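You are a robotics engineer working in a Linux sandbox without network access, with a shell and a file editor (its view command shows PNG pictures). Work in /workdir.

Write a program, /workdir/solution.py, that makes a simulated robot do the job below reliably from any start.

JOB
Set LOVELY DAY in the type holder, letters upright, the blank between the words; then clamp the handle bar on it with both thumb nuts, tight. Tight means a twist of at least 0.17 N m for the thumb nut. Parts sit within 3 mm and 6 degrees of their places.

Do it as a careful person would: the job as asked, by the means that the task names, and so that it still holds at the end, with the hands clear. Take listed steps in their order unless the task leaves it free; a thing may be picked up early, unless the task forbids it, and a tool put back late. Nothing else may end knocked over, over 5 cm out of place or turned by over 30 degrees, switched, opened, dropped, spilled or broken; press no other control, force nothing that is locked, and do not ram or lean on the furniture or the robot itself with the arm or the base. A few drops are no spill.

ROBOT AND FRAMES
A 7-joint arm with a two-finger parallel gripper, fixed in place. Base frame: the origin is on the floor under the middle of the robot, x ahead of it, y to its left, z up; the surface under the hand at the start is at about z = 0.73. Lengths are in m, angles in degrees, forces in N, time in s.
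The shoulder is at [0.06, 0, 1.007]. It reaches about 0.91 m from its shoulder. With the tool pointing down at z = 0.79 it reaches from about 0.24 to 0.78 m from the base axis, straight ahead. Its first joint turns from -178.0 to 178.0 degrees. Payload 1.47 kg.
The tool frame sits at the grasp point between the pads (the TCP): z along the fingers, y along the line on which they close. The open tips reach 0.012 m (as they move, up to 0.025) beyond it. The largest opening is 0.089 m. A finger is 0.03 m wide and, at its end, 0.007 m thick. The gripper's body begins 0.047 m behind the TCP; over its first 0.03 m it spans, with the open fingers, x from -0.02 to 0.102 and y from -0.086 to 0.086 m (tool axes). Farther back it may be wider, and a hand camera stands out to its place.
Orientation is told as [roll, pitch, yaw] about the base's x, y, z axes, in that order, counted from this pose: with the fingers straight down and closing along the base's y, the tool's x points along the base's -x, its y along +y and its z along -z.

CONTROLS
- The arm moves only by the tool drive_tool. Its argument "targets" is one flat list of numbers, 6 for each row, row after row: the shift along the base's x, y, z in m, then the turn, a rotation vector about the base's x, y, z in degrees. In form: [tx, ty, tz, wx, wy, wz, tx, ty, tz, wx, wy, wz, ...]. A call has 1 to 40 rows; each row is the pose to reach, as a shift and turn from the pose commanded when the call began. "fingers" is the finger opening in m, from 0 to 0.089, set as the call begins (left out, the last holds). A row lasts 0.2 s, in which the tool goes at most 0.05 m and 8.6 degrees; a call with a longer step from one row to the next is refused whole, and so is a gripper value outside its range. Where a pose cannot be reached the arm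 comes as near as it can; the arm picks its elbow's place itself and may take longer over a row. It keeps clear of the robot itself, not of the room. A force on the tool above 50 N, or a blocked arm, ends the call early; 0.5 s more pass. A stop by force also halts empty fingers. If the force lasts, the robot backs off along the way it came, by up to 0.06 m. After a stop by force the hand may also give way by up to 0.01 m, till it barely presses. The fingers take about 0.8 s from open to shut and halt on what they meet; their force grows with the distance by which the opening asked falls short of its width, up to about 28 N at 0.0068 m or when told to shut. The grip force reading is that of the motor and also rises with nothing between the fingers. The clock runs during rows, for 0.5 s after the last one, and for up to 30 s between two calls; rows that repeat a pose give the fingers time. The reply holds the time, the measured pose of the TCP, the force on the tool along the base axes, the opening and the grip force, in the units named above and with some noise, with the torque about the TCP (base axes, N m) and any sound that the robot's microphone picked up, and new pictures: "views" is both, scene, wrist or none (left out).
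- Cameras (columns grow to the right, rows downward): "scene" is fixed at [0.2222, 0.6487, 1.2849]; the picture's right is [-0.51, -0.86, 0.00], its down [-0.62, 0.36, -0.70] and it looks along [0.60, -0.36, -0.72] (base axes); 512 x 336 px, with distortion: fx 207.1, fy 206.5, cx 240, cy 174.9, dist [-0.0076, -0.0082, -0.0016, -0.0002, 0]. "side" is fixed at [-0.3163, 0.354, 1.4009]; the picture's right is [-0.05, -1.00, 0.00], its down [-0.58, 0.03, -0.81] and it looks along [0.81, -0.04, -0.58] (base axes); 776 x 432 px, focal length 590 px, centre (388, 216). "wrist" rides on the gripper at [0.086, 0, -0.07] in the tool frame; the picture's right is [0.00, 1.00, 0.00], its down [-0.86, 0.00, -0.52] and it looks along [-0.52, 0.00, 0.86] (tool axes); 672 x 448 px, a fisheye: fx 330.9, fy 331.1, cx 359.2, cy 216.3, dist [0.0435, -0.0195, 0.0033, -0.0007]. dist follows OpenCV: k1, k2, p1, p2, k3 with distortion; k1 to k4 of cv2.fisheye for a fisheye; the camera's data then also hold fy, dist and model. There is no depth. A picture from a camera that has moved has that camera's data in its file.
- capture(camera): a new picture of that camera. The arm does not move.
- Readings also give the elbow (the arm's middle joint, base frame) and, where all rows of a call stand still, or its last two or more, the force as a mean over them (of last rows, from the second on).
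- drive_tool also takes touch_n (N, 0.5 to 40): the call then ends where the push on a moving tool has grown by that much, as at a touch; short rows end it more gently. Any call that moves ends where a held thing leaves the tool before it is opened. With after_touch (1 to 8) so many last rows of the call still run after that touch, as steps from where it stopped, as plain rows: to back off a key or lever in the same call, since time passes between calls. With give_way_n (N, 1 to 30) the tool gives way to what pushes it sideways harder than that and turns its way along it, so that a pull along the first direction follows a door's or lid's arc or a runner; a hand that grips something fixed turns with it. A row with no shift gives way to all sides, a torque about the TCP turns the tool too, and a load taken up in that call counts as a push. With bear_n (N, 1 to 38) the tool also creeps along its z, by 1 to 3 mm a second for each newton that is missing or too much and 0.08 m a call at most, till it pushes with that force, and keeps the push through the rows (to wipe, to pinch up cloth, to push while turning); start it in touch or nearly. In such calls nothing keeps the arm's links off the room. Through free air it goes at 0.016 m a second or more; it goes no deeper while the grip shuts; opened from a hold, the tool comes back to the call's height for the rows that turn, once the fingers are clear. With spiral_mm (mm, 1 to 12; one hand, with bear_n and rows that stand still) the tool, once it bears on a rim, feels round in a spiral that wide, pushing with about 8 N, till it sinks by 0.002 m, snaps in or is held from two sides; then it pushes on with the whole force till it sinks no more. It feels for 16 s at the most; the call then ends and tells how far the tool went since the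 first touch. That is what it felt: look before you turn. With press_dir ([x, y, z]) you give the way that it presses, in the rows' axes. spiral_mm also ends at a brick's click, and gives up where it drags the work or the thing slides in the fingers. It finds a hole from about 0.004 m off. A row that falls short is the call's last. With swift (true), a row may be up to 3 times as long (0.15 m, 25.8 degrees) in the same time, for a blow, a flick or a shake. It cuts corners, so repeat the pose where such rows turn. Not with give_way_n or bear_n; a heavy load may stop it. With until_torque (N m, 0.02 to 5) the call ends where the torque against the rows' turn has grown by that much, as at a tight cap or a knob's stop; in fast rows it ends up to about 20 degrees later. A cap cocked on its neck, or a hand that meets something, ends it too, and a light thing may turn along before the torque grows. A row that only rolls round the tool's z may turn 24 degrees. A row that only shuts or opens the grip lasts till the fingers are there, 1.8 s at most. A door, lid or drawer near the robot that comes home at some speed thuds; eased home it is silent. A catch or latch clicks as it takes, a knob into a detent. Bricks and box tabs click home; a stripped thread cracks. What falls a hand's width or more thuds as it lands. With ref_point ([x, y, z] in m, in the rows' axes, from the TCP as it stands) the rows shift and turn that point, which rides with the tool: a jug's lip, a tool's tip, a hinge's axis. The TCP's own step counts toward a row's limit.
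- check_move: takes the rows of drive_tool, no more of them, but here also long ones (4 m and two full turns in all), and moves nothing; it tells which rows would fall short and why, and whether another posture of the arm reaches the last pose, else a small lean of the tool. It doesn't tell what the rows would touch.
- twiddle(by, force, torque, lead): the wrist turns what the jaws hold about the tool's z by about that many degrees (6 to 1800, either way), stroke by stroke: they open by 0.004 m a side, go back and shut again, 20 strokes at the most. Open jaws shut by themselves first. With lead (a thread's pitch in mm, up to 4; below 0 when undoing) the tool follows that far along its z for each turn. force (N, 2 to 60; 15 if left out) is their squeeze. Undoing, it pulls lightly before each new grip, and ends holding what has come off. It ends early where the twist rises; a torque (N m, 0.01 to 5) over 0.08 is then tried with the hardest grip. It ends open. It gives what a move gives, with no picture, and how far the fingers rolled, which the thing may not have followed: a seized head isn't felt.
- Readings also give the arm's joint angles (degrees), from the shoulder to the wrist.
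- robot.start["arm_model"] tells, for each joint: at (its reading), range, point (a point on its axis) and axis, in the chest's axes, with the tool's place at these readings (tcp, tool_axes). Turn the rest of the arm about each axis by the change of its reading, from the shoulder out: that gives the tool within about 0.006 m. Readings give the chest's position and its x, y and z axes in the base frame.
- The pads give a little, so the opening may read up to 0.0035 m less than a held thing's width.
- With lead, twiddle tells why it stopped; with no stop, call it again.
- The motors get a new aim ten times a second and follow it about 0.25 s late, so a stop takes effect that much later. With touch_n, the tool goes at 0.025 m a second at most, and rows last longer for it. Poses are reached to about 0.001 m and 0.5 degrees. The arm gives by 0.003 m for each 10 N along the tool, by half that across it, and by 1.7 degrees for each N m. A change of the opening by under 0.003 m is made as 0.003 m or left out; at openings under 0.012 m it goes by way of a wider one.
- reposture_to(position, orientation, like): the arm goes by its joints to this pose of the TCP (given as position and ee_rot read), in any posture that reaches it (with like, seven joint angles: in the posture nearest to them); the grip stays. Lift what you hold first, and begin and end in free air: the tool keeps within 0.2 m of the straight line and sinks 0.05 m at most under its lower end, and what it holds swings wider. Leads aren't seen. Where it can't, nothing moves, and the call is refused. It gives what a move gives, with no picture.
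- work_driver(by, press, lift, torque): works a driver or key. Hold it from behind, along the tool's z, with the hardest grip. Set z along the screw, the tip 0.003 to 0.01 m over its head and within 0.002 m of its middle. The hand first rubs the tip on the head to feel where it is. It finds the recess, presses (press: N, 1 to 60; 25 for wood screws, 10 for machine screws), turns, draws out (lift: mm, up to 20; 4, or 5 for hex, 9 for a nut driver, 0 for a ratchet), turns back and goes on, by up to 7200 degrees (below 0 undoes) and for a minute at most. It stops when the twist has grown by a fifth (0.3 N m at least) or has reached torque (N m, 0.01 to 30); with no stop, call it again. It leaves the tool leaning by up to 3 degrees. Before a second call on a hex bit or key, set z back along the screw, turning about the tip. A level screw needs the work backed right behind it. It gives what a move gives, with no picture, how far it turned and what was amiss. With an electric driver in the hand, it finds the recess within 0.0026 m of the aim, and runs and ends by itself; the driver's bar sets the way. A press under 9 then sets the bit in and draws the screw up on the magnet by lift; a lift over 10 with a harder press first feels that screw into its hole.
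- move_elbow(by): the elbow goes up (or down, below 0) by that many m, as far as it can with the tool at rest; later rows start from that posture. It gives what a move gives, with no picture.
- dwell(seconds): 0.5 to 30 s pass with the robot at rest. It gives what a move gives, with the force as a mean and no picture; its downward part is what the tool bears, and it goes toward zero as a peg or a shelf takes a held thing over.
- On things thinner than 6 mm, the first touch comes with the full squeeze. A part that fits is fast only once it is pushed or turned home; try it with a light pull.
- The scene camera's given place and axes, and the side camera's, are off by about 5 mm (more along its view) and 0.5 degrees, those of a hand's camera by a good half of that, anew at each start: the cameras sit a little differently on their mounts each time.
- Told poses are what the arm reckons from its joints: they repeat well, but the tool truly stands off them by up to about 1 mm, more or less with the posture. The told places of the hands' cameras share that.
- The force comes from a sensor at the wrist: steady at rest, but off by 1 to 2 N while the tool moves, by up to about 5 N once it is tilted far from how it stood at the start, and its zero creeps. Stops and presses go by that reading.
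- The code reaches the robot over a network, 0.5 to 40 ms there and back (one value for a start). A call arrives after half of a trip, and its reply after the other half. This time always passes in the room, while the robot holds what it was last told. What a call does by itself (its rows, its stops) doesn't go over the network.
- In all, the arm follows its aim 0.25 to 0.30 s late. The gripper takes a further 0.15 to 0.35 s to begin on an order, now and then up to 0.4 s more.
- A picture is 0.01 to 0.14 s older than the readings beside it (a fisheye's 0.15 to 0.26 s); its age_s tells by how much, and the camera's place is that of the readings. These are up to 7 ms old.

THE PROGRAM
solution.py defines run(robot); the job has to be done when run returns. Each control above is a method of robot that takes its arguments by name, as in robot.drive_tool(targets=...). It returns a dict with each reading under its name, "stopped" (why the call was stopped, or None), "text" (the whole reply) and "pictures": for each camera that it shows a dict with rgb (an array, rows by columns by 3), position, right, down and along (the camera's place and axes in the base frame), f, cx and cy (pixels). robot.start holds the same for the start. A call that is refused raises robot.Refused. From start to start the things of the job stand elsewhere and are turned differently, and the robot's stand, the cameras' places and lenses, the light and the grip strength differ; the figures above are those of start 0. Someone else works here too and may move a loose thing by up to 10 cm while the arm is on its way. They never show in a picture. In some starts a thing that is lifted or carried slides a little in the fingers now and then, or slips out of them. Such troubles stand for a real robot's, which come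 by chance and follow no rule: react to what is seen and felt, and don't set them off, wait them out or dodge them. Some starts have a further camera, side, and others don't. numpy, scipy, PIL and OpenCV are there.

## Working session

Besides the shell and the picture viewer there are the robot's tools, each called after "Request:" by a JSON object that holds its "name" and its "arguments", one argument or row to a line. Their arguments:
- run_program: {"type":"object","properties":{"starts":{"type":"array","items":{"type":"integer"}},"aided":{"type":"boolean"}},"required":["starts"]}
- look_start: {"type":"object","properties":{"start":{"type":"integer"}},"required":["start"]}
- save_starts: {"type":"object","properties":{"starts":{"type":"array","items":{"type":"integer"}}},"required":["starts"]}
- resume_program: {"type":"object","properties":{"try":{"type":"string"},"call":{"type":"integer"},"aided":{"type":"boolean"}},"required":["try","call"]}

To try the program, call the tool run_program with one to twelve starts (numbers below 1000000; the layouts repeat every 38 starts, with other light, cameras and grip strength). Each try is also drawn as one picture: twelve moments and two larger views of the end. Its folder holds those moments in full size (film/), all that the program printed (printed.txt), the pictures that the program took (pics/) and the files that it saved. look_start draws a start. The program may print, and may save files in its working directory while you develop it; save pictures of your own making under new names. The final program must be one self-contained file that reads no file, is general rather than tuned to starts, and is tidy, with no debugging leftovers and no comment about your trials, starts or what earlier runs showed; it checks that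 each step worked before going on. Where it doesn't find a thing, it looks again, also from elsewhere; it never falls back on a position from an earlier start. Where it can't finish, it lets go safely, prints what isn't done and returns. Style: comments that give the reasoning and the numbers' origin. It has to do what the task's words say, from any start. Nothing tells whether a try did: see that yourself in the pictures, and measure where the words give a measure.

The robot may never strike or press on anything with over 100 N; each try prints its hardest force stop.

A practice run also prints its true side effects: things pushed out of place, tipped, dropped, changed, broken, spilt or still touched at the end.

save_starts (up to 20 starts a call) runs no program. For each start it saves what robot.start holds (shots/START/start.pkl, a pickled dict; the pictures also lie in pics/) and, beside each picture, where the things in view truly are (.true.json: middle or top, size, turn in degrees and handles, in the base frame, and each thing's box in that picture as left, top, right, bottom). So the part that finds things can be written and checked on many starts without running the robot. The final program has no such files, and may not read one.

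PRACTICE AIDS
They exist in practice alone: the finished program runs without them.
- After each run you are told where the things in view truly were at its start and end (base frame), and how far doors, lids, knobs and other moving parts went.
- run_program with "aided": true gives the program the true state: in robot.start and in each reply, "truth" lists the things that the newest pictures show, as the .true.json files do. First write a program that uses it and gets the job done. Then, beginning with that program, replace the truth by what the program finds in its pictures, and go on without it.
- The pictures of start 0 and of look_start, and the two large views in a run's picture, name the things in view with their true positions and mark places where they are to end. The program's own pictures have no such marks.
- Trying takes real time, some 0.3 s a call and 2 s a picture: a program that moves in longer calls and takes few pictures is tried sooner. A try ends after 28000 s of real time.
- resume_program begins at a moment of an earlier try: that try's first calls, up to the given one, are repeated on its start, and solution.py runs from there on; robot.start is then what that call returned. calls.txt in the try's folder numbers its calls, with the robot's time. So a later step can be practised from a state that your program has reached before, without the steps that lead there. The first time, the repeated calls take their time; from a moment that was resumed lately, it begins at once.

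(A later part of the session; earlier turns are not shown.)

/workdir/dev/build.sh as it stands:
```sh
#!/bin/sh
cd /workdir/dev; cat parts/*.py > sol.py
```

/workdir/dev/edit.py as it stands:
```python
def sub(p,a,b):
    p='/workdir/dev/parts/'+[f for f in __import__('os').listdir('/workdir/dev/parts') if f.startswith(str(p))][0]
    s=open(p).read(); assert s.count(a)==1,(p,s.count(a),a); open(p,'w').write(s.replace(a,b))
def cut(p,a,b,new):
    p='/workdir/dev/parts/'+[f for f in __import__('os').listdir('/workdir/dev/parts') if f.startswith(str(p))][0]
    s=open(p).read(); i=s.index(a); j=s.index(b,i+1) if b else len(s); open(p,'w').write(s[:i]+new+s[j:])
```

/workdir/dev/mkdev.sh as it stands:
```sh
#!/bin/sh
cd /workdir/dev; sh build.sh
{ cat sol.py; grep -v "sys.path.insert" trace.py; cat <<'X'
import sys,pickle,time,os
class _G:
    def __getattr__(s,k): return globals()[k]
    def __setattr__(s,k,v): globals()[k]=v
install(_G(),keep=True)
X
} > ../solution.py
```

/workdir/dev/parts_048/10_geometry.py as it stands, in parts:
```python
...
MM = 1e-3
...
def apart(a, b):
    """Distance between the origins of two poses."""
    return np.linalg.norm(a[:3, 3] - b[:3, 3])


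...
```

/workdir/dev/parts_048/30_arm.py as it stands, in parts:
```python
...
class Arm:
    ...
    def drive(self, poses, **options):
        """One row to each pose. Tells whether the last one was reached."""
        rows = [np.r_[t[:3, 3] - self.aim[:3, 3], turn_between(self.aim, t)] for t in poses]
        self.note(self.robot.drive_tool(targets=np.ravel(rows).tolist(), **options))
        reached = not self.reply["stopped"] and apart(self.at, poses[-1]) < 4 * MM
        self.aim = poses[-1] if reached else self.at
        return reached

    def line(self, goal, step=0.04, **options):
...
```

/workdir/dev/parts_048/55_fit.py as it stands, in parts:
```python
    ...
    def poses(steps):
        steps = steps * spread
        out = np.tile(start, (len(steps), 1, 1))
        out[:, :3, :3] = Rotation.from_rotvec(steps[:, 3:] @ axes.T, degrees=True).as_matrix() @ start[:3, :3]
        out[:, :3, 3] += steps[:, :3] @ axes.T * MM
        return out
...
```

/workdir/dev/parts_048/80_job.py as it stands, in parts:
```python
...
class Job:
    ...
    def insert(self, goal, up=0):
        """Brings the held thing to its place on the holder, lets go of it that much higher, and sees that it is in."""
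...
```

```bash
cd /workdir/runs; grep -h -A1 SHORT 04[2368]_*/trace.txt | grep -v "^--" | cut -c1-165 | head -70; grep -B3 -A2 SHORT 048_start{192,223}/trace.txt | cut -d/ -f2- | cut -c1-170
```

```text
  157    SHORT [-0.1 -1.3 -4.6] [-0.1 -0.1 -0.2] {} [ 27.0  19.9   2.1 116.1  14.4  48.4  64.2] []
  158    refit V m 0.97 d [ 0.4 -0.1  0.0] r [0.0 0.0 0.0] ERR [ 0.6  0.0 -0.2] yaw -0 tilt 0/0
  316    SHORT [-0.3  0.5 -5.2] [-0.1  0.1 -0.1] {} [14.3 37.6 -0.1 88.7  0.1 53.7 57.7] []
  316    refit Y m 0.97 d [-0.0 -0.7  0.0] r [0.0 0.0 0.0] ERR [ 0.7 -0.5 -0.2] yaw -1 tilt 0/0
  143    SHORT [-0.4 -1.0 -3.9] [-0.1 -0.0  0.1] {'views': 'wrist'} [ 49.2  19.7  -0.4 117.2  -0.1  43.2 137.0] []
  143    refit L m 0.98 d [0.1 0.1 0.0] r [0.0 0.0 0.0] ERR [-0.6  0.3 -0.2] yaw -0 tilt 0/0
  487    SHORT [-0.6 -0.2 -4.0] [0.0 0.0 0.0] {} [ 42.7   4.7  -7.6 138.4   1.1  37.1 -57.1] []
  488    refit D m 0.98 d [ 0.2 -0.3  0.0] r [0.0 0.0 0.0] ERR [-0.4 -0.0 -0.2] yaw 1 tilt 0/0
  293    SHORT [-0.3  0.1 -4.5] [0.0 0.0 0.0] {} [ 16.1  27.6  -2.3 105.0   1.4  47.5  64.3] []
  294    refit _ m 0.71 d [-0.1 -0.4  0.0] r [0.0 0.0 0.0] ERR [-0.6  0.0  0.5] yaw -0 tilt 0/0
  322    SHORT [-0.8  1.2 -5.1] [0.1 0.1 0.1] {} [ 14.7  38.4   0.6  85.2  -5.6  67.7 -21.4] []
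  322    refit D m 0.95 d [-1.1 -0.1  0.0] r [0.0 0.0 0.0] ERR [ 0.3 -0.0 -0.2] yaw 0 tilt 0/0
  208    SHORT [-1.1 -0.3 -5.0] [0.0 0.0 0.0] {} [ 40.2  29.5  -0.2 102.1   0.2  48.4 -94.9] []
  208    refit E m 0.96 d [0.1 0.2 0.0] r [0.0 0.0 0.0] ERR [-0.3  0.6 -0.2] yaw 0 tilt 0/0
  143    SHORT [-0.8 -0.8 -5.6] [0.0 0.0 0.0] {} [29.7 38.9  0.5 86.6 -0.3 54.5  0.5] []
  143    refit L m 0.96 d [0.7 0.3 0.0] r [0.0 0.0 0.0] ERR [ 0.7  0.0 -0.2] yaw -0 tilt 0/0
  408    SHORT [-0.9 -0.1 -4.1] [0.0 0.0 0.0] {} [ 32.5  14.1  -2.3 125.6   1.0  40.2  -0.4] []
  408    refit D m 0.97 d [ 0.0 -0.1  0.0] r [0.0 0.0 0.0] ERR [ 0.9 -0.1 -0.2] yaw -0 tilt 0/0
  117    SHORT [ 0.4 -1.1 -5.7] [-0.2  0.1  0.4] {} [  40.5   37.4    7.0  105.3  -35.8    2.0 -149.7] []
  118    refit L m 0.85 d [-0.8  0.1  0.0] r [0.0 0.0 0.0] ERR [-1.0  0.3 -0.2] yaw 1 tilt 0/0
  493    SHORT [-2.0 -0.6 -3.6] [ 0.1 -0.0 -0.0] {'views': 'wrist'} [ 44.4  10.7  -2.5 128.2  11.7  49.9  36.8] []
  493    refit _ m 0.68 d [0.8 0.2 0.0] r [0.0 0.0 0.0] ERR [ 1.3 -1.5  0.5] yaw -0 tilt 0/0
  226    SHORT [-0.7  0.0 -4.6] [0.0 0.0 0.1] {} [ 15.7  24.7  -0.5 109.6   0.0  45.6   7.1] []
  227    refit _ m 0.68 d [-0.0 -0.1  0.0] r [0.0 0.0 0.0] ERR [-0.1  0.2  0.5] yaw 0 tilt 0/0
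  158    SHORT [ 0.3 -0.7 -5.0] [0.0 0.0 0.0] {} [ 36.8  16.6  -2.0 122.4 -17.9  40.5 -83.8] []
  159    refit V m 0.97 d [-0.2  1.0  0.0] r [0.0 0.0 0.0] ERR [-0.1  0.1 -0.2] yaw 0 tilt 0/0
  312    SHORT [ 0.1  0.0 -5.2] [ 0.0  0.0 -0.1] {} [  19.8   22.5   -0.3  114.3  -16.7   39.9 -100.1] []
  313    refit Y m 0.98 d [0.3 0.3 0.0] r [0.0 0.0 0.0] ERR [ 0.6  0.2 -0.2] yaw -0 tilt 0/0
  388    SHORT [-0.6 -0.4 -4.8] [-0.1  0.1  0.0] {} [ 32.1  21.5  -0.2 114.7   0.1  43.7  73.8] []
  388    refit V m 0.97 d [0.2 0.1 0.0] r [0.0 0.0 0.0] ERR [ 0.2  0.5 -0.2] yaw 0 tilt 0/0
  200    SHORT [ 0.1  0.5 -4.4] [0.0 0.0 0.0] {'views': 'wrist'} [  6.5  20.7   1.4 115.8  -0.6  43.4 -13.1] []
  200    refit L m 0.98 d [-0.3  0.1  0.0] r [0.0 0.0 0.0] ERR [-0.5  0.3 -0.2] yaw 0 tilt 0/0
  268    SHORT [-0.5  0.6 -4.4] [0.0 0.0 0.0] {} [  3.5  11.5   2.7 129.3  -0.9  39.2 -14.2] []
  269    refit D m 0.97 d [0.0 0.1 0.0] r [0.0 0.0 0.0] ERR [-1.1 -0.2 -0.2] yaw 0 tilt 0/0
  314    SHORT [-1.7  0.4 -3.7] [0.0 0.0 0.0] {'fingers': 0.089} [-20.4  11.6  -2.5 129.0   0.6  39.4  -2.0] []
  323    refit holder m 0.89 d [ 0.3 -0.4  0.0] r [0.0 0.0 0.2] ERR [-0.9  0.1  0.0] yaw -0 tilt 0/0
  203    SHORT [-0.5 -0.1 -4.3] [-0.1  0.1 -0.0] {'views': 'wrist'} [  8.4  15.6  -0.6 123.4   0.1  41.0  50.8] []
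  203    refit L m 0.98 d [-0.4  0.0  0.0] r [0.0 0.0 0.0] ERR [-0.5 -0.0 -0.2] yaw -0 tilt 0/0
  218    SHORT [-0.3 -0.2 -4.4] [-0.1 -0.1 -0.0] {} [  28.5    1.0    3.6  142.9    0.0   36.3 -111.8] []
  218    refit Y m 0.98 d [0.1 0.5 0.0] r [0.0 0.0 0.0] ERR [-0.9  1.0 -0.2] yaw -0 tilt 0/0
  266    SHORT [-1.0  0.2 -4.5] [-0.1 -0.1  0.0] {} [  18.1    7.5    3.9  133.2   13.4   46.5 -131.9] []
  267    refit D m 0.97 d [-0.2  0.1  0.0] r [0.0 0.0 0.0] ERR [-0.5  0.5 -0.2] yaw 0 tilt 0/0
  324    SHORT [-1.7  7.2 -5.4] [0.5 0.7 0.4] {} [-32.5  11.0   1.2 128.7  14.0  47.1  50.2] []
  325    refit Y m 0.97 d [-5.5  0.2  0.0] r [0.0 0.0 0.0] ERR [ 0.1  0.8 -0.3] yaw 2 tilt 0/0
  802    SHORT [-0.5  0.3 -4.2] [-0.1  0.0 -0.0] {} [ 18.7  20.1  -2.2 116.8   1.3  43.0 155.5] []
  803    refit V m 0.95 d [-0.1  0.2  0.0] r [0.0 0.0 0.0] ERR [-0.4 -0.1 -0.2] yaw 0 tilt 0/0
  895    SHORT [-0.7  0.1 -4.6] [-0.1  0.1  0.1] {} [ 16.4   8.9  -4.0 132.8   1.2  38.5 151.4] []
  896    refit _ m 0.65 d [-0.3  0.1  0.0] r [0.0 0.0 0.0] ERR [-0.6 -0.5  0.5] yaw -0 tilt 0/0
  926    SHORT [-0.7  0.6 -4.3] [0.0 0.0 0.0] {} [ 17.6   5.8  -6.3 137.1   1.4  36.8 150.0] []
  927    refit D m 0.97 d [-0.4  0.0  0.0] r [0.0 0.0 0.0] ERR [-1.1 -0.2 -0.2] yaw 0 tilt 0/0
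  334    SHORT [-4.2  1.7  0.0] [0.0 0.1 0.2] {'fingers': 0.02} [ 67.8  10.6  -0.1 124.8   0.0  44.7  92.7] []
  392 SURVEY 15 holder rest block bar Y L L D O V A ? ? nut nut _
 1634    SHORT [ 1.5 -3.7  0.3] [-0.1 -0.1  0.0] {'fingers': 0.02} [27.1 43.2 -0.4 70.4  0.7 66.2 65.0] []
 1688 SURVEY 15 holder rest block bar ? ? ? ? ? A ? ? ? nut nut
  590    SHORT [3.7 1.3 4.0] [-0.2 -1.5  1.4] {'touch_n': 15} [ 49.4  35.2  -4.7  98.5 -21.0  28.6 -72.9] []
  593    SHORT [-3.9 -1.8 -3.6] [ 0.1  1.4 -1.5] {} [ 48.3  31.4  -2.9  97.4 -18.9  34.7 -74.1] []
  642 SURVEY 15 holder rest block bar ? ? ? ? ? ? ? ? ? nut nut _~
  982    SHORT [4.9 1.3 5.8] [-0.2 -1.8  1.1] {'touch_n': 15} [ 46.7  34.0  -3.9 100.2   3.1  26.8  85.4] []
  986    SHORT [-5.5 -1.7 -6.0] [-0.5 -0.8  1.7] {} [ 47.2  30.0  -4.2 101.2   2.1  29.5  84.6] []
 1045 SURVEY 15 holder rest block bar ? ? ? ? ? ? ? ? ? nut nut
 1178    SHORT [4.5 3.0 5.6] [ 0.3 -1.6  0.9] {'touch_n': 15} [ 44.6  33.9  -1.8 100.4   2.3  26.5 -94.6] []
 1181    SHORT [-4.5 -3.3 -5.1] [-0.4  1.3 -0.6] {} [ 44.2  30.4  -1.4  99.7   2.2  31.8 -93.7] []
 1232 SURVEY 15 holder rest block bar ? ? Y ? ? ? ? ? ? nut nut
 1360    SHORT [4.3 2.4 5.6] [ 0.1 -1.5  0.8] {'touch_n': 15} [ 42.2  33.8   0.9 100.4  -1.1  26.6 -92.2] []
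 1363    SHORT [-4.8 -2.6 -5.5] [-0.1  1.5 -0.8] {} [ 41.4  30.4   1.8  99.8  -0.5  31.8 -91.8] []
 1416 SURVEY 15 holder rest block bar ? ? ? ? ? ? ? ? ? nut nut
 1548    SHORT [4.3 2.3 5.6] [ 0.4 -1.5  0.5] {'touch_n': 15} [ 41.7  33.9   1.4 100.4  -1.1  26.5 -92.4] []
 1551    SHORT [-4.2 -1.7 -5.0] [-0.2  1.3 -0.5] {} [ 41.0  30.6   2.3  99.5  -0.7  31.8 -92.1] []
 1600 SURVEY 15 holder rest block bar ? ? Y ? ? ? ? ? ? nut nut
 1734    SHORT [3.9 2.5 5.4] [ 0.5 -1.5  0.8] {'touch_n': 15} [ 48.4  34.4  -3.7  99.5 -22.5  28.6 -70.1] []
trace.txt-  252    lower short 15.6 xy [-0.3  0.6] tilt 0 [-0.3  0.8  2.2] stopped in row 1: the force on the tool 
trace.txt-  254    PRESS (8,) {} sank 13.7 [-0.7  2.2  1.3] 
trace.txt-  255    eased 5.2 up 0 xy [-1.2 -0.1] [ 0.1  1.4 -0.6] grip 20.8
trace.txt:  256    SHORT [-0.2 -0.1  4.4] [-0.1 -0.1  0.3] {'fingers': 0.036000000000000004} [  25.1   28.5    3.9  110.6   -3.2   41.4 -103.8] []
trace.txt-  258    refit E m 0.97 d [-1.3  0.7  0.0] r [0.0 0.0 0.0] ERR [-0.0  0.5 -0.2] yaw -0 tilt 0/0
trace.txt-  258 PICK L [446.2 567.9 746.7] tilt 12 grip [-4.4  0.0 35.5] w 20
--
trace.txt-  904    stroke tilt 0 half 45
trace.txt-  912    refit nut m 0.69 d [-0.5 -1.2  0.0] r [0.0 0.0 0.0] ERR [0.5 0.4 0.3] yaw 0 tilt 0/0
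trace.txt-  915    lower short -0.9 xy [-0.4 -0.7] tilt 0 [-0.2 -0.3  0.1] 
trace.txt:  920    SHORT [ 2.4 -3.2 -0.5] [-0.1 -0.5  0.7] {'fingers': 0, 'swift': True} [32.1 37.0 -8.4 93.1  6.3 50.0 65.7] []
trace.txt-  924 TURNED 1 1200 0.26 {'step': 7.5} 0.33 maxF 6.2 
trace.txt-        twists -0 13 5 -2 17 40 32
```

```bash
cd /workdir/dev; cat > /tmp/e.py <<'E'
import sys,re; sys.path.insert(0,'/workdir/dev')
from edit import *
sub(30,'''        reached = not self.reply["stopped"] and apart(self.at, poses[-1]) < 4 * MM
        self.aim = poses[-1] if reached else self.at
        return reached
''','''        self.aim = self.at if self.reply["stopped"] else poses[-1]
        return not self.reply["stopped"] and apart(self.at, poses[-1]) < 4 * MM
''')
E
python3 /tmp/e.py; sh build.sh; cat > slips.py <<'E'
import glob,re,collections,sys
C=collections.Counter(); N=collections.Counter(); n=0
for f in sorted(glob.glob('/workdir/runs/0[345]*/trace.txt')):
    r=int(f.split('/')[-2][:3])
    if r<39 or r in (40,41,44,45,47): continue
    n+=1; last=None; phase=''
    for l in open(f):
        if ' PICK ' in l: last=l.split(); k=last[2] if len(last[2])>1 else 'blk'; N[k]+=1; phase='pick'
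        if ' held ' in l: phase='hover'
        if 'LET GO' in l and last:
            why=l.split('|')[-1].strip()
            if 'left the tool' in why or 'not in the fingers' in why:
                C[k,phase]+=1
                if k=='bar': print(f,l[:60],why)
            else: C[why[:60]]+=1
print(n,N)
for k,v in C.most_common(): print(v,k)
E
python3 slips.py; grep -c "PICK bar" ../runs/039_*/trace.txt ../runs/04[2368]_*/trace.txt | grep -v ":1$" | tr '\n' ' '
```

```text
/workdir/runs/039_start124/trace.txt   559 LET GO 0.0 stopped in row 5: the held thing left the t the handle bar is not in the fingers
/workdir/runs/042_start149/trace.txt   475 LET GO 0.0 stopped in row 5: the held thing left the t the handle bar is not in the fingers
/workdir/runs/042_start149/trace.txt   574 LET GO 0.0 the held thing left the tool; the commanded the held thing left the tool
/workdir/runs/043_start169/trace.txt   316 LET GO 0.0 the held thing left the tool; the commanded the held thing left the tool
60 Counter({'blk': 683, 'nut': 120, 'bar': 72, 'holder': 2})
21 not all the parts are in sight
21 ('blk', 'hover')
13 no way was found to move the letter block
12 no way was found to move the thumb nut
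8 the arm finds no way through the air
6 ('nut', 'pick')
6 ('nut', 'hover')
4 ('bar', 'hover')
4 the fingers met something beside the letter block
3 ('blk', 'pick')
3 the letter block has not settled in its place
3 the letter block is not where it should be
2 the handle bar has not settled in its place
2 the thumb nut does not go over the stud
2 the arm was blocked (hand on something outside)
2 the arm was blocked
1 no way was found to move the handle bar
../runs/039_start121/trace.txt:0 ../runs/039_start124/trace.txt:2 ../runs/042_start149/trace.txt:3 ../runs/043_start152/trace.txt:0 ../runs/043_start169/trace.txt:2 ../runs/046_start152/trace.txt:0 ../runs/046_start154/trace.txt:0 ../runs/046_start189/trace.txt:0 ../runs/046_start190/trace.txt:13 ../runs/048_start190/trace.txt:2 
```

```bash
cd /workdir/runs; for d in 039_start124 042_start149 043_start169; do echo == $d; grep -A9 "PICK bar" $d/trace.txt | grep -E "PICK|LET GO|SURVEY|refit bar|SOUND|held" | cut -c1-130 | head -14; done; grep -n "thud\|sound" -i 042_start149/calls.txt | head -3; sed -n 1,200p ../dev/resume.py
```

```text
== 039_start124
  549 PICK bar [672.2 351.7 730.0] tilt 0 grip [ 0.0  0.0 59.7] w 18
  554    refit bar m 0.47 d [-0.8  0.4  0.0] r [ 0.0  0.0 -0.0] ERR [-1.6  1.2  0.3] yaw -0 tilt 0/0
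  559 LET GO 0.0 stopped in row 5: the held thing left the tool; the commanded pose is now the measured one | the handle bar is no
  608 SURVEY 15 holder rest block bar Y L Y L V O E A D _ nut nut~
  647 PICK bar [668.4 353.5 730.0] tilt 0 grip [ 0.0  0.0 59.7] w 18
  653    refit bar m 0.48 d [-0.7  0.6  0.0] r [ 0.0  0.0 -0.4] ERR [-1.3  2.0  0.3] yaw -0 tilt 0/0
  662    held bar ERR [-0.8 -1.0 -0.7] yaw 0 tilt 0/0 toolx [ 0.1  1.0 -0.0]
  669    refit bar m 0.53 d [-0.1  0.5  0.0] r [0.0 0.0 0.0] ERR [-0.6 -0.9  0.3] yaw 0 tilt 0/0
  669 PICK nut [581.3 129.9 738.5] tilt 0 grip [ 0.0  0.0 22.5] w 24
== 042_start149
  464 PICK bar [705.0 331.6 730.0] tilt 12 grip [-9.5  0.0 58.7] w 18
  470    refit bar m 0.50 d [-0.4  0.1  0.0] r [ 0.0  0.0 -0.1] ERR [-0.4 -0.3  0.3] yaw -0 tilt 0/0
  475 LET GO 0.0 stopped in row 5: the held thing left the tool; the commanded pose is now the measured one | the handle bar is no
  522 SURVEY 15 holder rest block bar L Y O L Y V D E A _ nut nut
  562 PICK bar [707.1 330.9 730.0] tilt 12 grip [-9.5  0.0 58.7] w 18
  567    refit bar m 0.49 d [-0.0 -0.1  0.0] r [0.0 0.0 0.1] ERR [ 0.1 -0.2  0.3] yaw 0 tilt 0/0
  574 LET GO 0.0 the held thing left the tool; the commanded pose is now the measured one | the held thing left the tool
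  621 SURVEY 15 holder rest block bar L L O Y Y V D E A _ nut nut
  660 PICK bar [708.1 324.5 730.0] tilt 12 grip [ 9.5  0.0 58.7] w 18
  668    refit bar m 0.43 d [ 0.6 -0.2  0.0] r [0.0 0.0 0.2] ERR [ 0.7 -0.7  0.3] yaw 0 tilt 0/0
  680    held bar ERR [-0.1  0.2  3.3] yaw -0 tilt 1/0 toolx [ 0.8  0.5 -0.2]
== 043_start169
  300 PICK bar [654.5 332.8 730.0] tilt 12 grip [ 9.5  0.0 58.7] w 18
  309    refit bar m 0.46 d [ 1.2 -0.9  0.0] r [0.0 0.0 0.1] ERR [ 1.7 -0.1  0.3] yaw 0 tilt 0/0
  316 LET GO 0.0 the held thing left the tool; the commanded pose is now the measured one | the held thing left the tool
  363 SURVEY 15 holder rest block bar L L Y O Y V E A D _ nut nut
  406 PICK bar [648.5 325.5 730.0] tilt 0 grip [ 0.0  0.0 59.7] w 18
  415    refit bar m 0.50 d [ 1.5 -1.0  0.0] r [0.0 0.0 0.2] ERR [1.0 0.5 0.3] yaw 1 tilt 0/0
  425    held bar ERR [-0.8 -0.1 -0.2] yaw 0 tilt 0/0 toolx [1.0 0.1 0.0]
"""dev: rebuild a Job in a resumed try from a saved fit of that try"""
import sys,pickle,glob,os; sys.path.insert(0,'/workdir/dev')
import importlib.util as u
sp=u.spec_from_file_location('devtrace','/workdir/dev/trace.py'); m=u.module_from_spec(sp); sp.loader.exec_module(m)
import sol
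from sol import *
say=m.install(sol,keep=True)
KINDS={k.name:k for k in (LETTER,BLANK,NUT,HOLDER,BAR,REST,NUT_BLOCK)}
def job_at(robot,run,fit):
    R='/workdir/runs/%s/'%run
    st=pickle.load(open(R+'start.pkl' if os.path.exists(R+'start.pkl') else '/workdir/shots/3/start.pkl','rb'))
    st['chest position']=robot.start['chest position']
    class Rb:
        start=st
        def __getattr__(s,k): return getattr(robot,k)
    job=Job(Rb()); job.arm.note(robot.start); job.arm.aim=job.arm.at
    s=pickle.load(open(sorted(glob.glob(R+'survey*.pkl'))[0],'rb')); job.scene.set_table(s['table'],.013)
    d=pickle.load(open(R+'fit%03d.pkl'%fit,'rb')); job.eyes.askew=d['askew']
    job.scene.things=[Thing(KINDS[k],w,l) for k,w,l in d['things']]
    if d['holding']:
        k=KINDS[d['holding'][0]]; job.hand.held=Thing(k,job.arm.at@d['grip'],d['holding'][1])
        job.hand.grasp=Grasp(0,d['grip'],{NUT:.024,BAR:.018}.get(k,round(job.arm.width*250)/250)); job.arm.load=d['load']
    return job
def truth(robot,*names):
    return [(t['centre'],t.get('yaw'),t.get('tilt')) for t in robot.capture(camera='wrist')['truth'] if t['name'] in names]
```

```bash
cd /workdir/dev; sh mkdev.sh; cat > digest.sh <<'E'
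cd /workdir/runs; for d in $1_*; do echo "$d: $(grep TURNED $d/trace.txt | tail -2 | awk '{printf "%s ", $(NF-2)}')| $(grep -cE 'leant' $d/trace.txt) leant $(grep -c SHORT $d/trace.txt) short $(grep -c REFUSED $d/trace.txt) ref $(grep -c NOWAY $d/trace.txt) noway $(grep -c PRESS $d/trace.txt) press $(grep -c 'lower short' $d/trace.txt) low $(grep -c SURVEY $d/trace.txt) surv"; done
E
```

```text
(no output)
```

Request:
{"name": "run_program", "arguments": {
  "starts": [228,229,230,231,232,233,234,235,236,237,238,239],
  "aided": true
}}

```text
start 228: the program ran to its end; ended at 1784 s after 1178 calls; force stops 0; side effects: none; picture: runs/049_start228/film.png
truly, at the start (base frame, m): type holder middle [0.574, 0.483, 0.756], turned 140.0 degrees; letter block middle [0.413, 0.355, 0.747], turned -124.0 degrees; letter block middle [0.212, 0.412, 0.747], turned 81.0 degrees; letter block middle [0.505, 0.211, 0.747], turned -73.0 degrees; blank block middle [0.318, 0.277, 0.745], turned 30.0 degrees; letter block middle [0.519, 0.314, 0.747], turned 82.0 degrees; letter block middle [0.398, 0.6, 0.747], turned 88.0 degrees; letter block middle [0.481, 0.284, 0.747], turned -37.0 degrees; letter block middle [0.48, 0.345, 0.747], turned 113.0 degrees; letter block middle [0.251, 0.368, 0.747], turned -81.0 degrees; letter block middle [0.241, 0.594, 0.747], turned 40.0 degrees; handle bar middle [0.564, 0.398, 0.757], turned -45.0 degrees; thumb nut middle [0.74, 0.194, 0.738], turned -135.0 degrees; thumb nut middle [0.607, 0.282, 0.738], turned 85.0 degrees; nut block middle [0.638, 0.161, 0.741], turned -45.0 degrees
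truly, at the end (base frame, m): type holder middle [0.541, 0.458, 0.756], turned 135.0 degrees; letter block middle [0.591, 0.409, 0.748], turned -45.0 degrees; letter block middle [0.605, 0.395, 0.748], turned -45.0 degrees; letter block middle [0.52, 0.479, 0.748], turned -45.0 degrees; blank block middle [0.563, 0.437, 0.749], turned -45.0 degrees; letter block middle [0.478, 0.522, 0.748], turned -45.0 degrees; letter block middle [0.576, 0.423, 0.748], turned -45.0 degrees; letter block middle [0.492, 0.507, 0.748], turned -44.0 degrees; letter block middle [0.548, 0.451, 0.748], turned -45.0 degrees; letter block middle [0.506, 0.493, 0.748], turned -45.0 degrees; letter block middle [0.534, 0.465, 0.748], turned -45.0 degrees; handle bar middle [0.542, 0.459, 0.792], turned 135.0 degrees; thumb nut middle [0.458, 0.541, 0.781], turned -115.0 degrees; thumb nut middle [0.625, 0.375, 0.781], turned 23.0 degrees; type rest middle [0.302, 0.497, 0.739], turned -45.0 degrees
Mishap: a thumb nut is not in the fingers.
Done: the type is set and clamped.

start 229: the program ran to its end; ended at 911 s after 596 calls; force stops 0; side effects: none; picture: runs/049_start229/film.png
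truly, at the start (base frame, m): type holder middle [0.562, 0.221, 0.756], turned -45.0 degrees; letter block middle [0.613, 0.321, 0.747], turned -59.0 degrees; letter block middle [0.347, 0.208, 0.747], turned 132.0 degrees; letter block middle [0.685, 0.094, 0.747], turned 80.0 degrees; blank block middle [0.266, 0.415, 0.745], turned 35.0 degrees; letter block middle [0.519, 0.183, 0.747], turned 141.0 degrees; letter block middle [0.366, 0.258, 0.747], turned 161.0 degrees; letter block middle [0.56, 0.111, 0.747], turned -180.0 degrees; letter block middle [0.554, 0.348, 0.747], turned 139.0 degrees; letter block middle [0.513, 0.491, 0.747], turned -179.0 degrees; letter block middle [0.538, 0.06, 0.747], turned -81.0 degrees; handle bar middle [0.74, 0.215, 0.757], turned 141.0 degrees; thumb nut middle [0.853, 0.058, 0.738], turned -133.0 degrees; thumb nut middle [0.602, -0.009, 0.738], turned 162.0 degrees; nut block middle [0.744, 0.055, 0.741], turned -45.0 degrees
truly, at the end (base frame, m): type holder middle [0.562, 0.221, 0.756], turned -46.0 degrees; letter block middle [0.612, 0.171, 0.748], turned -46.0 degrees; letter block middle [0.626, 0.157, 0.748], turned -46.0 degrees; letter block middle [0.542, 0.242, 0.748], turned -46.0 degrees; blank block middle [0.583, 0.199, 0.749], turned -46.0 degrees; letter block middle [0.5, 0.285, 0.748], turned -46.0 degrees; letter block middle [0.598, 0.185, 0.748], turned -45.0 degrees; letter block middle [0.514, 0.271, 0.748], turned -46.0 degrees; letter block middle [0.569, 0.214, 0.748], turned -46.0 degrees; letter block middle [0.527, 0.257, 0.748], turned -46.0 degrees; letter block middle [0.556, 0.228, 0.748], turned -46.0 degrees; handle bar middle [0.563, 0.221, 0.792], turned -46.0 degrees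; thumb nut middle [0.645, 0.136, 0.781], turned -112.0 degrees; thumb nut middle [0.48, 0.305, 0.781], turned -35.0 degrees; type rest middle [0.408, 0.391, 0.739], turned -45.0 degrees; nut block middle [0.744, 0.055, 0.741], turned -45.0 degrees
truly, parts that move: light switch rocker turns from -7 (shut) to 7 (open) degrees: 7 at the start, 7 to 7 on the way, 7 at the end
Done: the type is set and clamped.

start 230: the program ran to its end; ended at 869 s after 558 calls; force stops 0; side effects: none; picture: runs/049_start230/film.png
truly, at the start (base frame, m): type holder middle [0.553, 0.246, 0.756], turned -45.0 degrees; letter block middle [0.39, 0.275, 0.747], turned 58.0 degrees; letter block middle [0.326, 0.277, 0.747], turned -40.0 degrees; letter block middle [0.273, 0.492, 0.747], turned -27.0 degrees; blank block middle [0.447, 0.181, 0.745], turned 69.0 degrees; letter block middle [0.276, 0.286, 0.747], turned -55.0 degrees; letter block middle [0.576, 0.304, 0.747], turned 153.0 degrees; letter block middle [0.422, 0.22, 0.747], turned 25.0 degrees; letter block middle [0.456, 0.251, 0.747], turned -34.0 degrees; letter block middle [0.239, 0.335, 0.747], turned 103.0 degrees; letter block middle [0.446, 0.568, 0.747], turned -161.0 degrees; handle bar middle [0.634, 0.376, 0.757], turned -22.0 degrees; thumb nut middle [0.547, 0.126, 0.738], turned 136.0 degrees; thumb nut middle [0.824, 0.106, 0.738], turned -174.0 degrees; type rest middle [0.373, 0.426, 0.739], turned -45.0 degrees; nut block middle [0.709, 0.09, 0.741], turned -45.0 degrees
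truly, at the end (base frame, m): type holder middle [0.55, 0.241, 0.756], turned -46.0 degrees; letter block middle [0.599, 0.191, 0.748], turned -45.0 degrees; letter block middle [0.613, 0.177, 0.748], turned -46.0 degrees; letter block middle [0.529, 0.263, 0.748], turned -46.0 degrees; blank block middle [0.571, 0.22, 0.749], turned -46.0 degrees; letter block middle [0.487, 0.305, 0.748], turned -46.0 degrees; letter block middle [0.585, 0.206, 0.748], turned -45.0 degrees; letter block middle [0.501, 0.291, 0.748], turned -45.0 degrees; letter block middle [0.557, 0.234, 0.748], turned -46.0 degrees; letter block middle [0.515, 0.277, 0.748], turned -46.0 degrees; letter block middle [0.543, 0.248, 0.748], turned -45.0 degrees; handle bar middle [0.55, 0.242, 0.792], turned 134.0 degrees; thumb nut middle [0.467, 0.325, 0.781], turned -58.0 degrees; thumb nut middle [0.633, 0.157, 0.781], turned -178.0 degrees; type rest middle [0.373, 0.426, 0.739], turned -45.0 degrees; nut block middle [0.709, 0.09, 0.741], turned -45.0 degrees
truly, parts that move: light switch rocker turns from -7 (shut) to 7 (open) degrees: 7 at the start, 7 to 7 on the way, 7 at the end
Done: the type is set and clamped.

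start 231: the program ran to its end; ended at 947 s after 619 calls; force stops 0; side effects: none; picture: runs/049_start231/film.png
truly, at the start (base frame, m): type holder middle [0.418, -0.138, 0.756], turned 129.0 degrees; letter block middle [0.298, 0.15, 0.747], turned 90.0 degrees; letter block middle [0.537, 0.019, 0.747], turned 3.0 degrees; letter block middle [0.347, 0.104, 0.747], turned -103.0 degrees; blank block middle [0.605, 0.212, 0.745], turned -35.0 degrees; letter block middle [0.569, -0.018, 0.747], turned -103.0 degrees; letter block middle [0.612, 0.009, 0.747], turned -15.0 degrees; letter block middle [0.359, 0.054, 0.747], turned 116.0 degrees; letter block middle [0.402, 0.027, 0.747], turned -65.0 degrees; letter block middle [0.633, 0.289, 0.747], turned -16.0 degrees; letter block middle [0.534, 0.311, 0.747], turned -172.0 degrees; handle bar middle [0.624, -0.194, 0.757], turned -94.0 degrees; thumb nut middle [0.54, -0.29, 0.738], turned -38.0 degrees; thumb nut middle [0.456, -0.43, 0.738], turned 159.0 degrees; nut block middle [0.465, -0.337, 0.741], turned -90.0 degrees; type rest middle [0.465, 0.138, 0.739], turned -90.0 degrees
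truly, at the end (base frame, m): type holder middle [0.417, -0.138, 0.756], turned 129.0 degrees; letter block middle [0.461, -0.192, 0.748], turned -51.0 degrees; letter block middle [0.424, -0.146, 0.748], turned -51.0 degrees; letter block middle [0.399, -0.115, 0.748], turned -51.0 degrees; blank block middle [0.436, -0.161, 0.749], turned 129.0 degrees; letter block middle [0.411, -0.13, 0.748], turned -51.0 degrees; letter block middle [0.449, -0.177, 0.748], turned -51.0 degrees; letter block middle [0.373, -0.084, 0.748], turned -51.0 degrees; letter block middle [0.474, -0.208, 0.748], turned -51.0 degrees; letter block middle [0.385, -0.1, 0.748], turned -51.0 degrees; letter block middle [0.361, -0.068, 0.748], turned -51.0 degrees; handle bar middle [0.417, -0.137, 0.792], turned 129.0 degrees; thumb nut middle [0.343, -0.046, 0.781], turned 108.0 degrees; thumb nut middle [0.491, -0.23, 0.781], turned 121.0 degrees; type rest middle [0.465, 0.138, 0.739], turned -90.0 degrees; nut block middle [0.465, -0.337, 0.741], turned -90.0 degrees
truly, parts that move: light switch rocker turns from -7 (shut) to 7 (open) degrees: 7 at the start, 7 to 7 on the way, 7 at the end
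Done: the type is set and clamped.

start 232: the program ran to its end; ended at 1255 s after 827 calls; force stops 0; side effects: none; picture: runs/049_start232/film.png
truly, at the start (base frame, m): type holder middle [0.384, 0.346, 0.756], turned 5.0 degrees; letter block middle [0.126, 0.396, 0.747], turned 89.0 degrees; letter block middle [0.122, 0.625, 0.747], turned -96.0 degrees; letter block middle [0.265, 0.442, 0.747], turned 27.0 degrees; blank block middle [0.175, 0.489, 0.745], turned -84.0 degrees; letter block middle [0.204, 0.449, 0.747], turned 100.0 degrees; letter block middle [0.216, 0.527, 0.747], turned 152.0 degrees; letter block middle [0.163, 0.302, 0.747], turned 53.0 degrees; letter block middle [-0.077, 0.588, 0.747], turned -176.0 degrees; letter block middle [0.207, 0.642, 0.747], turned 163.0 degrees; letter block middle [0.132, 0.466, 0.747], turned 169.0 degrees; handle bar middle [0.267, 0.575, 0.757], turned 177.0 degrees; thumb nut middle [0.317, 0.463, 0.738], turned -106.0 degrees; thumb nut middle [0.487, 0.542, 0.738], turned 69.0 degrees; nut block middle [0.438, 0.465, 0.741], turned 0.0 degrees
truly, at the end (base frame, m): type holder middle [0.385, 0.344, 0.756], turned 4.0 degrees; letter block middle [0.454, 0.349, 0.748], turned 4.0 degrees; letter block middle [0.474, 0.35, 0.748], turned 4.0 degrees; letter block middle [0.355, 0.342, 0.748], turned 4.0 degrees; blank block middle [0.414, 0.346, 0.749], turned 5.0 degrees; letter block middle [0.295, 0.337, 0.748], turned 4.0 degrees; letter block middle [0.435, 0.347, 0.748], turned 4.0 degrees; letter block middle [0.314, 0.338, 0.748], turned 4.0 degrees; letter block middle [0.394, 0.344, 0.748], turned 5.0 degrees; letter block middle [0.335, 0.34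, 0.748], turned 4.0 degrees; letter block middle [0.374, 0.343, 0.748], turned 5.0 degrees; handle bar middle [0.384, 0.344, 0.792], turned -176.0 degrees; thumb nut middle [0.267, 0.335, 0.781], turned -36.0 degrees; thumb nut middle [0.502, 0.353, 0.781], turned 136.0 degrees; nut block middle [0.438, 0.465, 0.741], turned 0.0 degrees; type rest middle [-0.037, 0.465, 0.739], turned 0.0 degrees
Mishap: the thumb nut is not in the fingers.
Mishap: the thumb nut does not go over the stud.
Done: the type is set and clamped.

start 233: the program ran to its end; ended at 876 s after 564 calls; force stops 0; side effects: none; picture: runs/049_start233/film.png
truly, at the start (base frame, m): type holder middle [0.555, 0.334, 0.756], turned -44.0 degrees; letter block middle [0.404, 0.293, 0.747], turned 63.0 degrees; letter block middle [0.549, 0.552, 0.747], turned -111.0 degrees; letter block middle [0.548, 0.434, 0.747], turned -79.0 degrees; blank block middle [0.224, 0.572, 0.745], turned -45.0 degrees; letter block middle [0.479, 0.634, 0.747], turned -63.0 degrees; letter block middle [0.501, 0.303, 0.747], turned 50.0 degrees; letter block middle [0.561, 0.234, 0.747], turned 91.0 degrees; letter block middle [0.242, 0.443, 0.747], turned 67.0 degrees; letter block middle [0.279, 0.555, 0.747], turned -48.0 degrees; letter block middle [0.458, 0.234, 0.747], turned 16.0 degrees; handle bar middle [0.654, 0.405, 0.757], turned -44.0 degrees; thumb nut middle [0.779, 0.1, 0.738], turned 129.0 degrees; thumb nut middle [0.723, 0.416, 0.738], turned -35.0 degrees; nut block middle [0.709, 0.161, 0.741], turned -45.0 degrees
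truly, at the end (base frame, m): type holder middle [0.554, 0.333, 0.756], turned -44.0 degrees; letter block middle [0.604, 0.284, 0.748], turned -44.0 degrees; letter block middle [0.618, 0.27, 0.748], turned -45.0 degrees; letter block middle [0.532, 0.354, 0.748], turned -45.0 degrees; blank block middle [0.575, 0.311, 0.749], turned -45.0 degrees; letter block middle [0.546, 0.339, 0.748], turned -44.0 degrees; letter block middle [0.589, 0.297, 0.748], turned -44.0 degrees; letter block middle [0.504, 0.381, 0.748], turned -45.0 degrees; letter block middle [0.561, 0.326, 0.748], turned -45.0 degrees; letter block middle [0.518, 0.367, 0.748], turned -44.0 degrees; letter block middle [0.489, 0.395, 0.748], turned -45.0 degrees; handle bar middle [0.554, 0.333, 0.792], turned 135.0 degrees; thumb nut middle [0.469, 0.415, 0.781], turned 77.0 degrees; thumb nut middle [0.638, 0.25, 0.781], turned -52.0 degrees; type rest middle [0.373, 0.497, 0.739], turned -45.0 degrees; nut block middle [0.709, 0.161, 0.741], turned -45.0 degrees
Done: the type is set and clamped.

start 234: the program ran to its end; ended at 873 s after 559 calls; force stops 0; side effects: none; picture: runs/049_start234/film.png
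truly, at the start (base frame, m): type holder middle [0.513, 0.209, 0.756], turned -46.0 degrees; letter block middle [0.156, 0.392, 0.747], turned -173.0 degrees; letter block middle [0.443, 0.182, 0.747], turned -106.0 degrees; letter block middle [0.475, 0.332, 0.747], turned -52.0 degrees; blank block middle [0.385, 0.341, 0.745], turned -149.0 degrees; letter block middle [0.226, 0.255, 0.747], turned -140.0 degrees; letter block middle [0.624, 0.187, 0.747], turned -158.0 degrees; letter block middle [0.464, 0.05, 0.747], turned 48.0 degrees; letter block middle [0.35, 0.214, 0.747], turned 161.0 degrees; letter block middle [0.5, 0.447, 0.747], turned 164.0 degrees; letter block middle [0.096, 0.398, 0.747], turned -95.0 degrees; handle bar middle [0.544, 0.334, 0.757], turned -42.0 degrees; thumb nut middle [0.614, 0.376, 0.738], turned 157.0 degrees; thumb nut middle [0.513, 0.092, 0.738], turned 122.0 degrees; type rest middle [0.302, 0.426, 0.739], turned -45.0 degrees
truly, at the end (base frame, m): type holder middle [0.512, 0.208, 0.756], turned -47.0 degrees; letter block middle [0.56, 0.157, 0.748], turned -47.0 degrees; letter block middle [0.519, 0.2, 0.748], turned -47.0 degrees; letter block middle [0.492, 0.229, 0.748], turned -47.0 degrees; blank block middle [0.532, 0.185, 0.749], turned 133.0 degrees; letter block middle [0.451, 0.273, 0.748], turned -47.0 degrees; letter block middle [0.546, 0.171, 0.748], turned -47.0 degrees; letter block middle [0.465, 0.259, 0.748], turned -48.0 degrees; letter block middle [0.574, 0.142, 0.748], turned -47.0 degrees; letter block middle [0.478, 0.244, 0.748], turned -47.0 degrees; letter block middle [0.505, 0.214, 0.748], turned -47.0 degrees; handle bar middle [0.513, 0.207, 0.792], turned 133.0 degrees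; thumb nut middle [0.593, 0.121, 0.781], turned 128.0 degrees; thumb nut middle [0.432, 0.294, 0.781], turned 32.0 degrees; type rest middle [0.302, 0.426, 0.739], turned -45.0 degrees; nut block middle [0.638, 0.09, 0.741], turned -45.0 degrees
truly, parts that move: light switch rocker turns from -7 (shut) to 7 (open) degrees: 7 at the start, 7 to 7 on the way, 7 at the end
Done: the type is set and clamped.

start 235: the program ran to its end; ended at 1190 s after 735 calls; force stops 0; side effects: none; picture: runs/049_start235/film.png
truly, at the start (base frame, m): type holder middle [0.386, -0.116, 0.756], turned -42.0 degrees; letter block middle [0.297, 0.206, 0.74], turned 89.0 degrees; letter block middle [0.366, 0.032, 0.747], turned -78.0 degrees; letter block middle [0.34, 0.299, 0.747], turned -158.0 degrees; blank block middle [0.322, 0.043, 0.745], turned -116.0 degrees; letter block middle [0.314, 0.14, 0.747], turned -78.0 degrees; letter block middle [0.35, 0.202, 0.738], turned 159.0 degrees; letter block middle [0.644, 0.199, 0.747], turned 120.0 degrees; letter block middle [0.64, 0.123, 0.747], turned -135.0 degrees; letter block middle [0.585, 0.046, 0.747], turned -171.0 degrees; letter block middle [0.388, 0.329, 0.747], turned 160.0 degrees; handle bar middle [0.63, -0.165, 0.757], turned 95.0 degrees; thumb nut middle [0.373, -0.392, 0.738], turned 166.0 degrees; thumb nut middle [0.344, -0.262, 0.738], turned -102.0 degrees; type rest middle [0.465, 0.138, 0.739], turned -90.0 degrees; tall trunk card middle [0.292, 0.668, 0.843], turned -90.0 degrees
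truly, at the end (base frame, m): type holder middle [0.386, -0.115, 0.756], turned -42.0 degrees; letter block middle [0.438, -0.162, 0.748], turned -42.0 degrees; letter block middle [0.394, -0.121, 0.748], turned -42.0 degrees; letter block middle [0.364, -0.095, 0.748], turned -42.0 degrees; blank block middle [0.409, -0.135, 0.749], turned 138.0 degrees; letter block middle [0.379, -0.108, 0.748], turned -42.0 degrees; letter block middle [0.423, -0.148, 0.748], turned -42.0 degrees; letter block middle [0.335, -0.068, 0.748], turned -43.0 degrees; letter block middle [0.453, -0.175, 0.748], turned -42.0 degrees; letter block middle [0.349, -0.081, 0.748], turned -43.0 degrees; letter block middle [0.32, -0.055, 0.748], turned -42.0 degrees; handle bar middle [0.386, -0.114, 0.792], turned -42.0 degrees; thumb nut middle [0.299, -0.036, 0.781], turned 32.0 degrees; thumb nut middle [0.474, -0.194, 0.781], turned -8.0 degrees; type rest middle [0.465, 0.138, 0.739], turned -90.0 degrees; nut block middle [0.465, -0.337, 0.741], turned -90.0 degrees
truly, parts that move: light switch rocker turns from -7 (shut) to 7 (open) degrees: 7 at the start, 7 to 7 on the way, 7 at the end
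Mishap: the held thing left the tool.
Done: the type is set and clamped.

start 236: the program ran to its end; ended at 914 s after 581 calls; force stops 0; side effects: none; picture: runs/049_start236/film.png
truly, at the start (base frame, m): type holder middle [0.238, 0.374, 0.756], turned 133.0 degrees; letter block middle [0.516, 0.22, 0.747], turned -178.0 degrees; letter block middle [0.329, 0.672, 0.747], turned -158.0 degrees; letter block middle [0.447, 0.142, 0.747], turned -156.0 degrees; blank block middle [0.212, 0.576, 0.745], turned -1.0 degrees; letter block middle [0.416, 0.363, 0.747], turned 87.0 degrees; letter block middle [0.17, 0.555, 0.747], turned 49.0 degrees; letter block middle [0.442, 0.309, 0.747], turned -118.0 degrees; letter block middle [0.42, 0.187, 0.747], turned 81.0 degrees; letter block middle [0.437, 0.459, 0.747], turned 178.0 degrees; letter block middle [0.552, 0.507, 0.747], turned -110.0 degrees; handle bar middle [0.593, 0.391, 0.757], turned -42.0 degrees; thumb nut middle [0.537, 0.069, 0.738], turned 9.0 degrees; thumb nut middle [0.61, 0.455, 0.738], turned -106.0 degrees; type rest middle [0.302, 0.497, 0.739], turned -45.0 degrees
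truly, at the end (base frame, m): type holder middle [0.235, 0.372, 0.756], turned 134.0 degrees; letter block middle [0.283, 0.321, 0.748], turned -46.0 degrees; letter block middle [0.297, 0.307, 0.748], turned -46.0 degrees; letter block middle [0.215, 0.394, 0.748], turned -46.0 degrees; blank block middle [0.256, 0.35, 0.749], turned -46.0 degrees; letter block middle [0.173, 0.436, 0.748], turned -47.0 degrees; letter block middle [0.269, 0.335, 0.748], turned -46.0 degrees; letter block middle [0.187, 0.422, 0.748], turned -46.0 degrees; letter block middle [0.242, 0.364, 0.748], turned -46.0 degrees; letter block middle [0.201, 0.408, 0.748], turned -46.0 degrees; letter block middle [0.228, 0.379, 0.748], turned -46.0 degrees; handle bar middle [0.236, 0.372, 0.792], turned -46.0 degrees; thumb nut middle [0.154, 0.457, 0.782], turned -170.0 degrees; thumb nut middle [0.317, 0.286, 0.781], turned 121.0 degrees; type rest middle [0.302, 0.497, 0.739], turned -45.0 degrees
Done: the type is set and clamped.

start 237: the program ran to its end; ended at 882 s after 591 calls; force stops 0; side effects: none; picture: runs/049_start237/film.png
truly, at the start (base frame, m): type holder middle [0.374, 0.36, 0.756], turned 45.0 degrees; letter block middle [0.421, 0.576, 0.747], turned 25.0 degrees; letter block middle [0.254, 0.32, 0.747], turned 166.0 degrees; letter block middle [0.533, 0.52, 0.747], turned -4.0 degrees; blank block middle [0.191, 0.408, 0.745], turned -92.0 degrees; letter block middle [0.512, 0.453, 0.747], turned 176.0 degrees; letter block middle [0.501, 0.299, 0.747], turned -42.0 degrees; letter block middle [0.393, 0.617, 0.747], turned -41.0 degrees; letter block middle [0.132, 0.572, 0.747], turned 118.0 degrees; letter block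 middle [0.555, 0.294, 0.747], turned 177.0 degrees; letter block middle [0.28, 0.361, 0.747], turned 162.0 degrees; handle bar middle [0.655, 0.309, 0.757], turned -41.0 degrees; thumb nut middle [0.532, 0.127, 0.75], turned -70.0 degrees; thumb nut middle [0.559, 0.228, 0.738], turned -71.0 degrees; type rest middle [0.267, 0.532, 0.739], turned -45.0 degrees; nut block middle [0.58, 0.157, 0.741], turned -40.0 degrees
truly, at the end (base frame, m): type holder middle [0.372, 0.361, 0.756], turned 44.0 degrees; letter block middle [0.322, 0.312, 0.748], turned -136.0 degrees; letter block middle [0.308, 0.298, 0.748], turned -136.0 degrees; letter block middle [0.394, 0.382, 0.748], turned -136.0 degrees; blank block middle [0.351, 0.339, 0.749], turned -135.0 degrees; letter block middle [0.38, 0.368, 0.748], turned -136.0 degrees; letter block middle [0.336, 0.326, 0.748], turned -135.0 degrees; letter block middle [0.422, 0.41, 0.748], turned -135.0 degrees; letter block middle [0.365, 0.353, 0.748], turned -135.0 degrees; letter block middle [0.408, 0.396, 0.748], turned -136.0 degrees; letter block middle [0.437, 0.424, 0.748], turned -136.0 degrees; handle bar middle [0.373, 0.361, 0.792], turned 44.0 degrees; thumb nut middle [0.288, 0.278, 0.781], turned -89.0 degrees; thumb nut middle [0.457, 0.443, 0.781], turned -102.0 degrees; type rest middle [0.267, 0.532, 0.739], turned -45.0 degrees; nut block middle [0.58, 0.157, 0.741], turned -40.0 degrees
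truly, parts that move: light switch rocker turns from -7 (shut) to 7 (open) degrees: 7 at the start, 7 to 7 on the way, 7 at the end
Done: the type is set and clamped.

start 238: the program ran to its end; ended at 935 s after 601 calls; force stops 0; side effects: none; picture: runs/049_start238/film.png
truly, at the start (base frame, m): type holder middle [0.487, 0.305, 0.756], turned -94.0 degrees; letter block middle [0.212, 0.622, 0.747], turned -135.0 degrees; letter block middle [0.282, 0.4, 0.747], turned 122.0 degrees; letter block middle [0.178, 0.463, 0.747], turned -74.0 degrees; blank block middle [0.424, 0.647, 0.745], turned -61.0 degrees; letter block middle [0.242, 0.415, 0.747], turned 160.0 degrees; letter block middle [0.229, 0.583, 0.747], turned -106.0 degrees; letter block middle [0.289, 0.353, 0.747], turned 147.0 degrees; letter block middle [0.642, 0.483, 0.747], turned -25.0 degrees; letter block middle [0.471, 0.62, 0.747], turned 88.0 degrees; letter block middle [0.582, 0.496, 0.747], turned -131.0 degrees; handle bar middle [0.673, 0.351, 0.757], turned 134.0 degrees; thumb nut middle [0.582, 0.129, 0.738], turned -1.0 degrees; thumb nut middle [0.676, 0.214, 0.742], turned -164.0 degrees
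truly, at the end (base frame, m): type holder middle [0.485, 0.304, 0.756], turned -95.0 degrees; letter block middle [0.479, 0.235, 0.748], turned -96.0 degrees; letter block middle [0.484, 0.294, 0.748], turned -95.0 degrees; letter block middle [0.488, 0.334, 0.748], turned -95.0 degrees; blank block middle [0.482, 0.274, 0.749], turned -96.0 degrees; letter block middle [0.494, 0.393, 0.748], turned -95.0 degrees; letter block middle [0.48, 0.254, 0.748], turned -96.0 degrees; letter block middle [0.492, 0.373, 0.748], turned -96.0 degrees; letter block middle [0.477, 0.214, 0.748], turned -96.0 degrees; letter block middle [0.49, 0.353, 0.748], turned -95.0 degrees; letter block middle [0.486, 0.314, 0.748], turned -95.0 degrees; handle bar middle [0.486, 0.303, 0.792], turned -96.0 degrees; thumb nut middle [0.496, 0.421, 0.781], turned 115.0 degrees; thumb nut middle [0.474, 0.186, 0.781], turned -21.0 degrees; type rest middle [0.338, 0.532, 0.739], turned -45.0 degrees; nut block middle [0.688, 0.174, 0.741], turned -77.0 degrees
truly, parts that move: light switch rocker turns from -7 (shut) to 7 (open) degrees: 7 at the start, 7 to 7 on the way, 7 at the end
Done: the type is set and clamped.

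start 239: the program ran to its end; ended at 966 s after 660 calls; force stops 0; side effects: none; picture: runs/049_start239/film.png
truly, at the start (base frame, m): type holder middle [0.469, 0.233, 0.756], turned -49.0 degrees; letter block middle [0.437, 0.365, 0.747], turned 85.0 degrees; letter block middle [0.165, 0.337, 0.747], turned -22.0 degrees; letter block middle [0.491, 0.298, 0.747], turned 126.0 degrees; blank block middle [0.288, 0.265, 0.745], turned 152.0 degrees; letter block middle [0.376, 0.549, 0.747], turned -89.0 degrees; letter block middle [0.404, 0.177, 0.747], turned 171.0 degrees; letter block middle [0.337, 0.272, 0.747], turned 137.0 degrees; letter block middle [0.418, 0.526, 0.747], turned 40.0 degrees; letter block middle [0.467, 0.516, 0.747], turned 37.0 degrees; letter block middle [0.532, 0.28, 0.747], turned 40.0 degrees; handle bar middle [0.576, 0.374, 0.757], turned -24.0 degrees; thumb nut middle [0.561, 0.0, 0.738], turned 146.0 degrees; thumb nut middle [0.67, 0.063, 0.738], turned 130.0 degrees; nut block middle [0.699, 0.117, 0.741], turned -69.0 degrees
truly, at the end (base frame, m): type holder middle [0.468, 0.233, 0.756], turned -50.0 degrees; letter block middle [0.513, 0.179, 0.748], turned -50.0 degrees; letter block middle [0.474, 0.225, 0.748], turned -50.0 degrees; letter block middle [0.448, 0.256, 0.748], turned -50.0 degrees; blank block middle [0.487, 0.21, 0.749], turned 130.0 degrees; letter block middle [0.461, 0.24, 0.748], turned -50.0 degrees; letter block middle [0.5, 0.195, 0.748], turned -50.0 degrees; letter block middle [0.422, 0.286, 0.748], turned -50.0 degrees; letter block middle [0.526, 0.164, 0.748], turned -50.0 degrees; letter block middle [0.435, 0.271, 0.748], turned -50.0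 degrees; letter block middle [0.409, 0.301, 0.748], turned -50.0 degrees; handle bar middle [0.468, 0.234, 0.792], turned 130.0 degrees; thumb nut middle [0.391, 0.323, 0.781], turned -110.0 degrees; thumb nut middle [0.544, 0.143, 0.781], turned 38.0 degrees; type rest middle [0.302, 0.426, 0.739], turned -45.0 degrees; nut block middle [0.699, 0.117, 0.741], turned -69.0 degrees
Done: the type is set and clamped.
```

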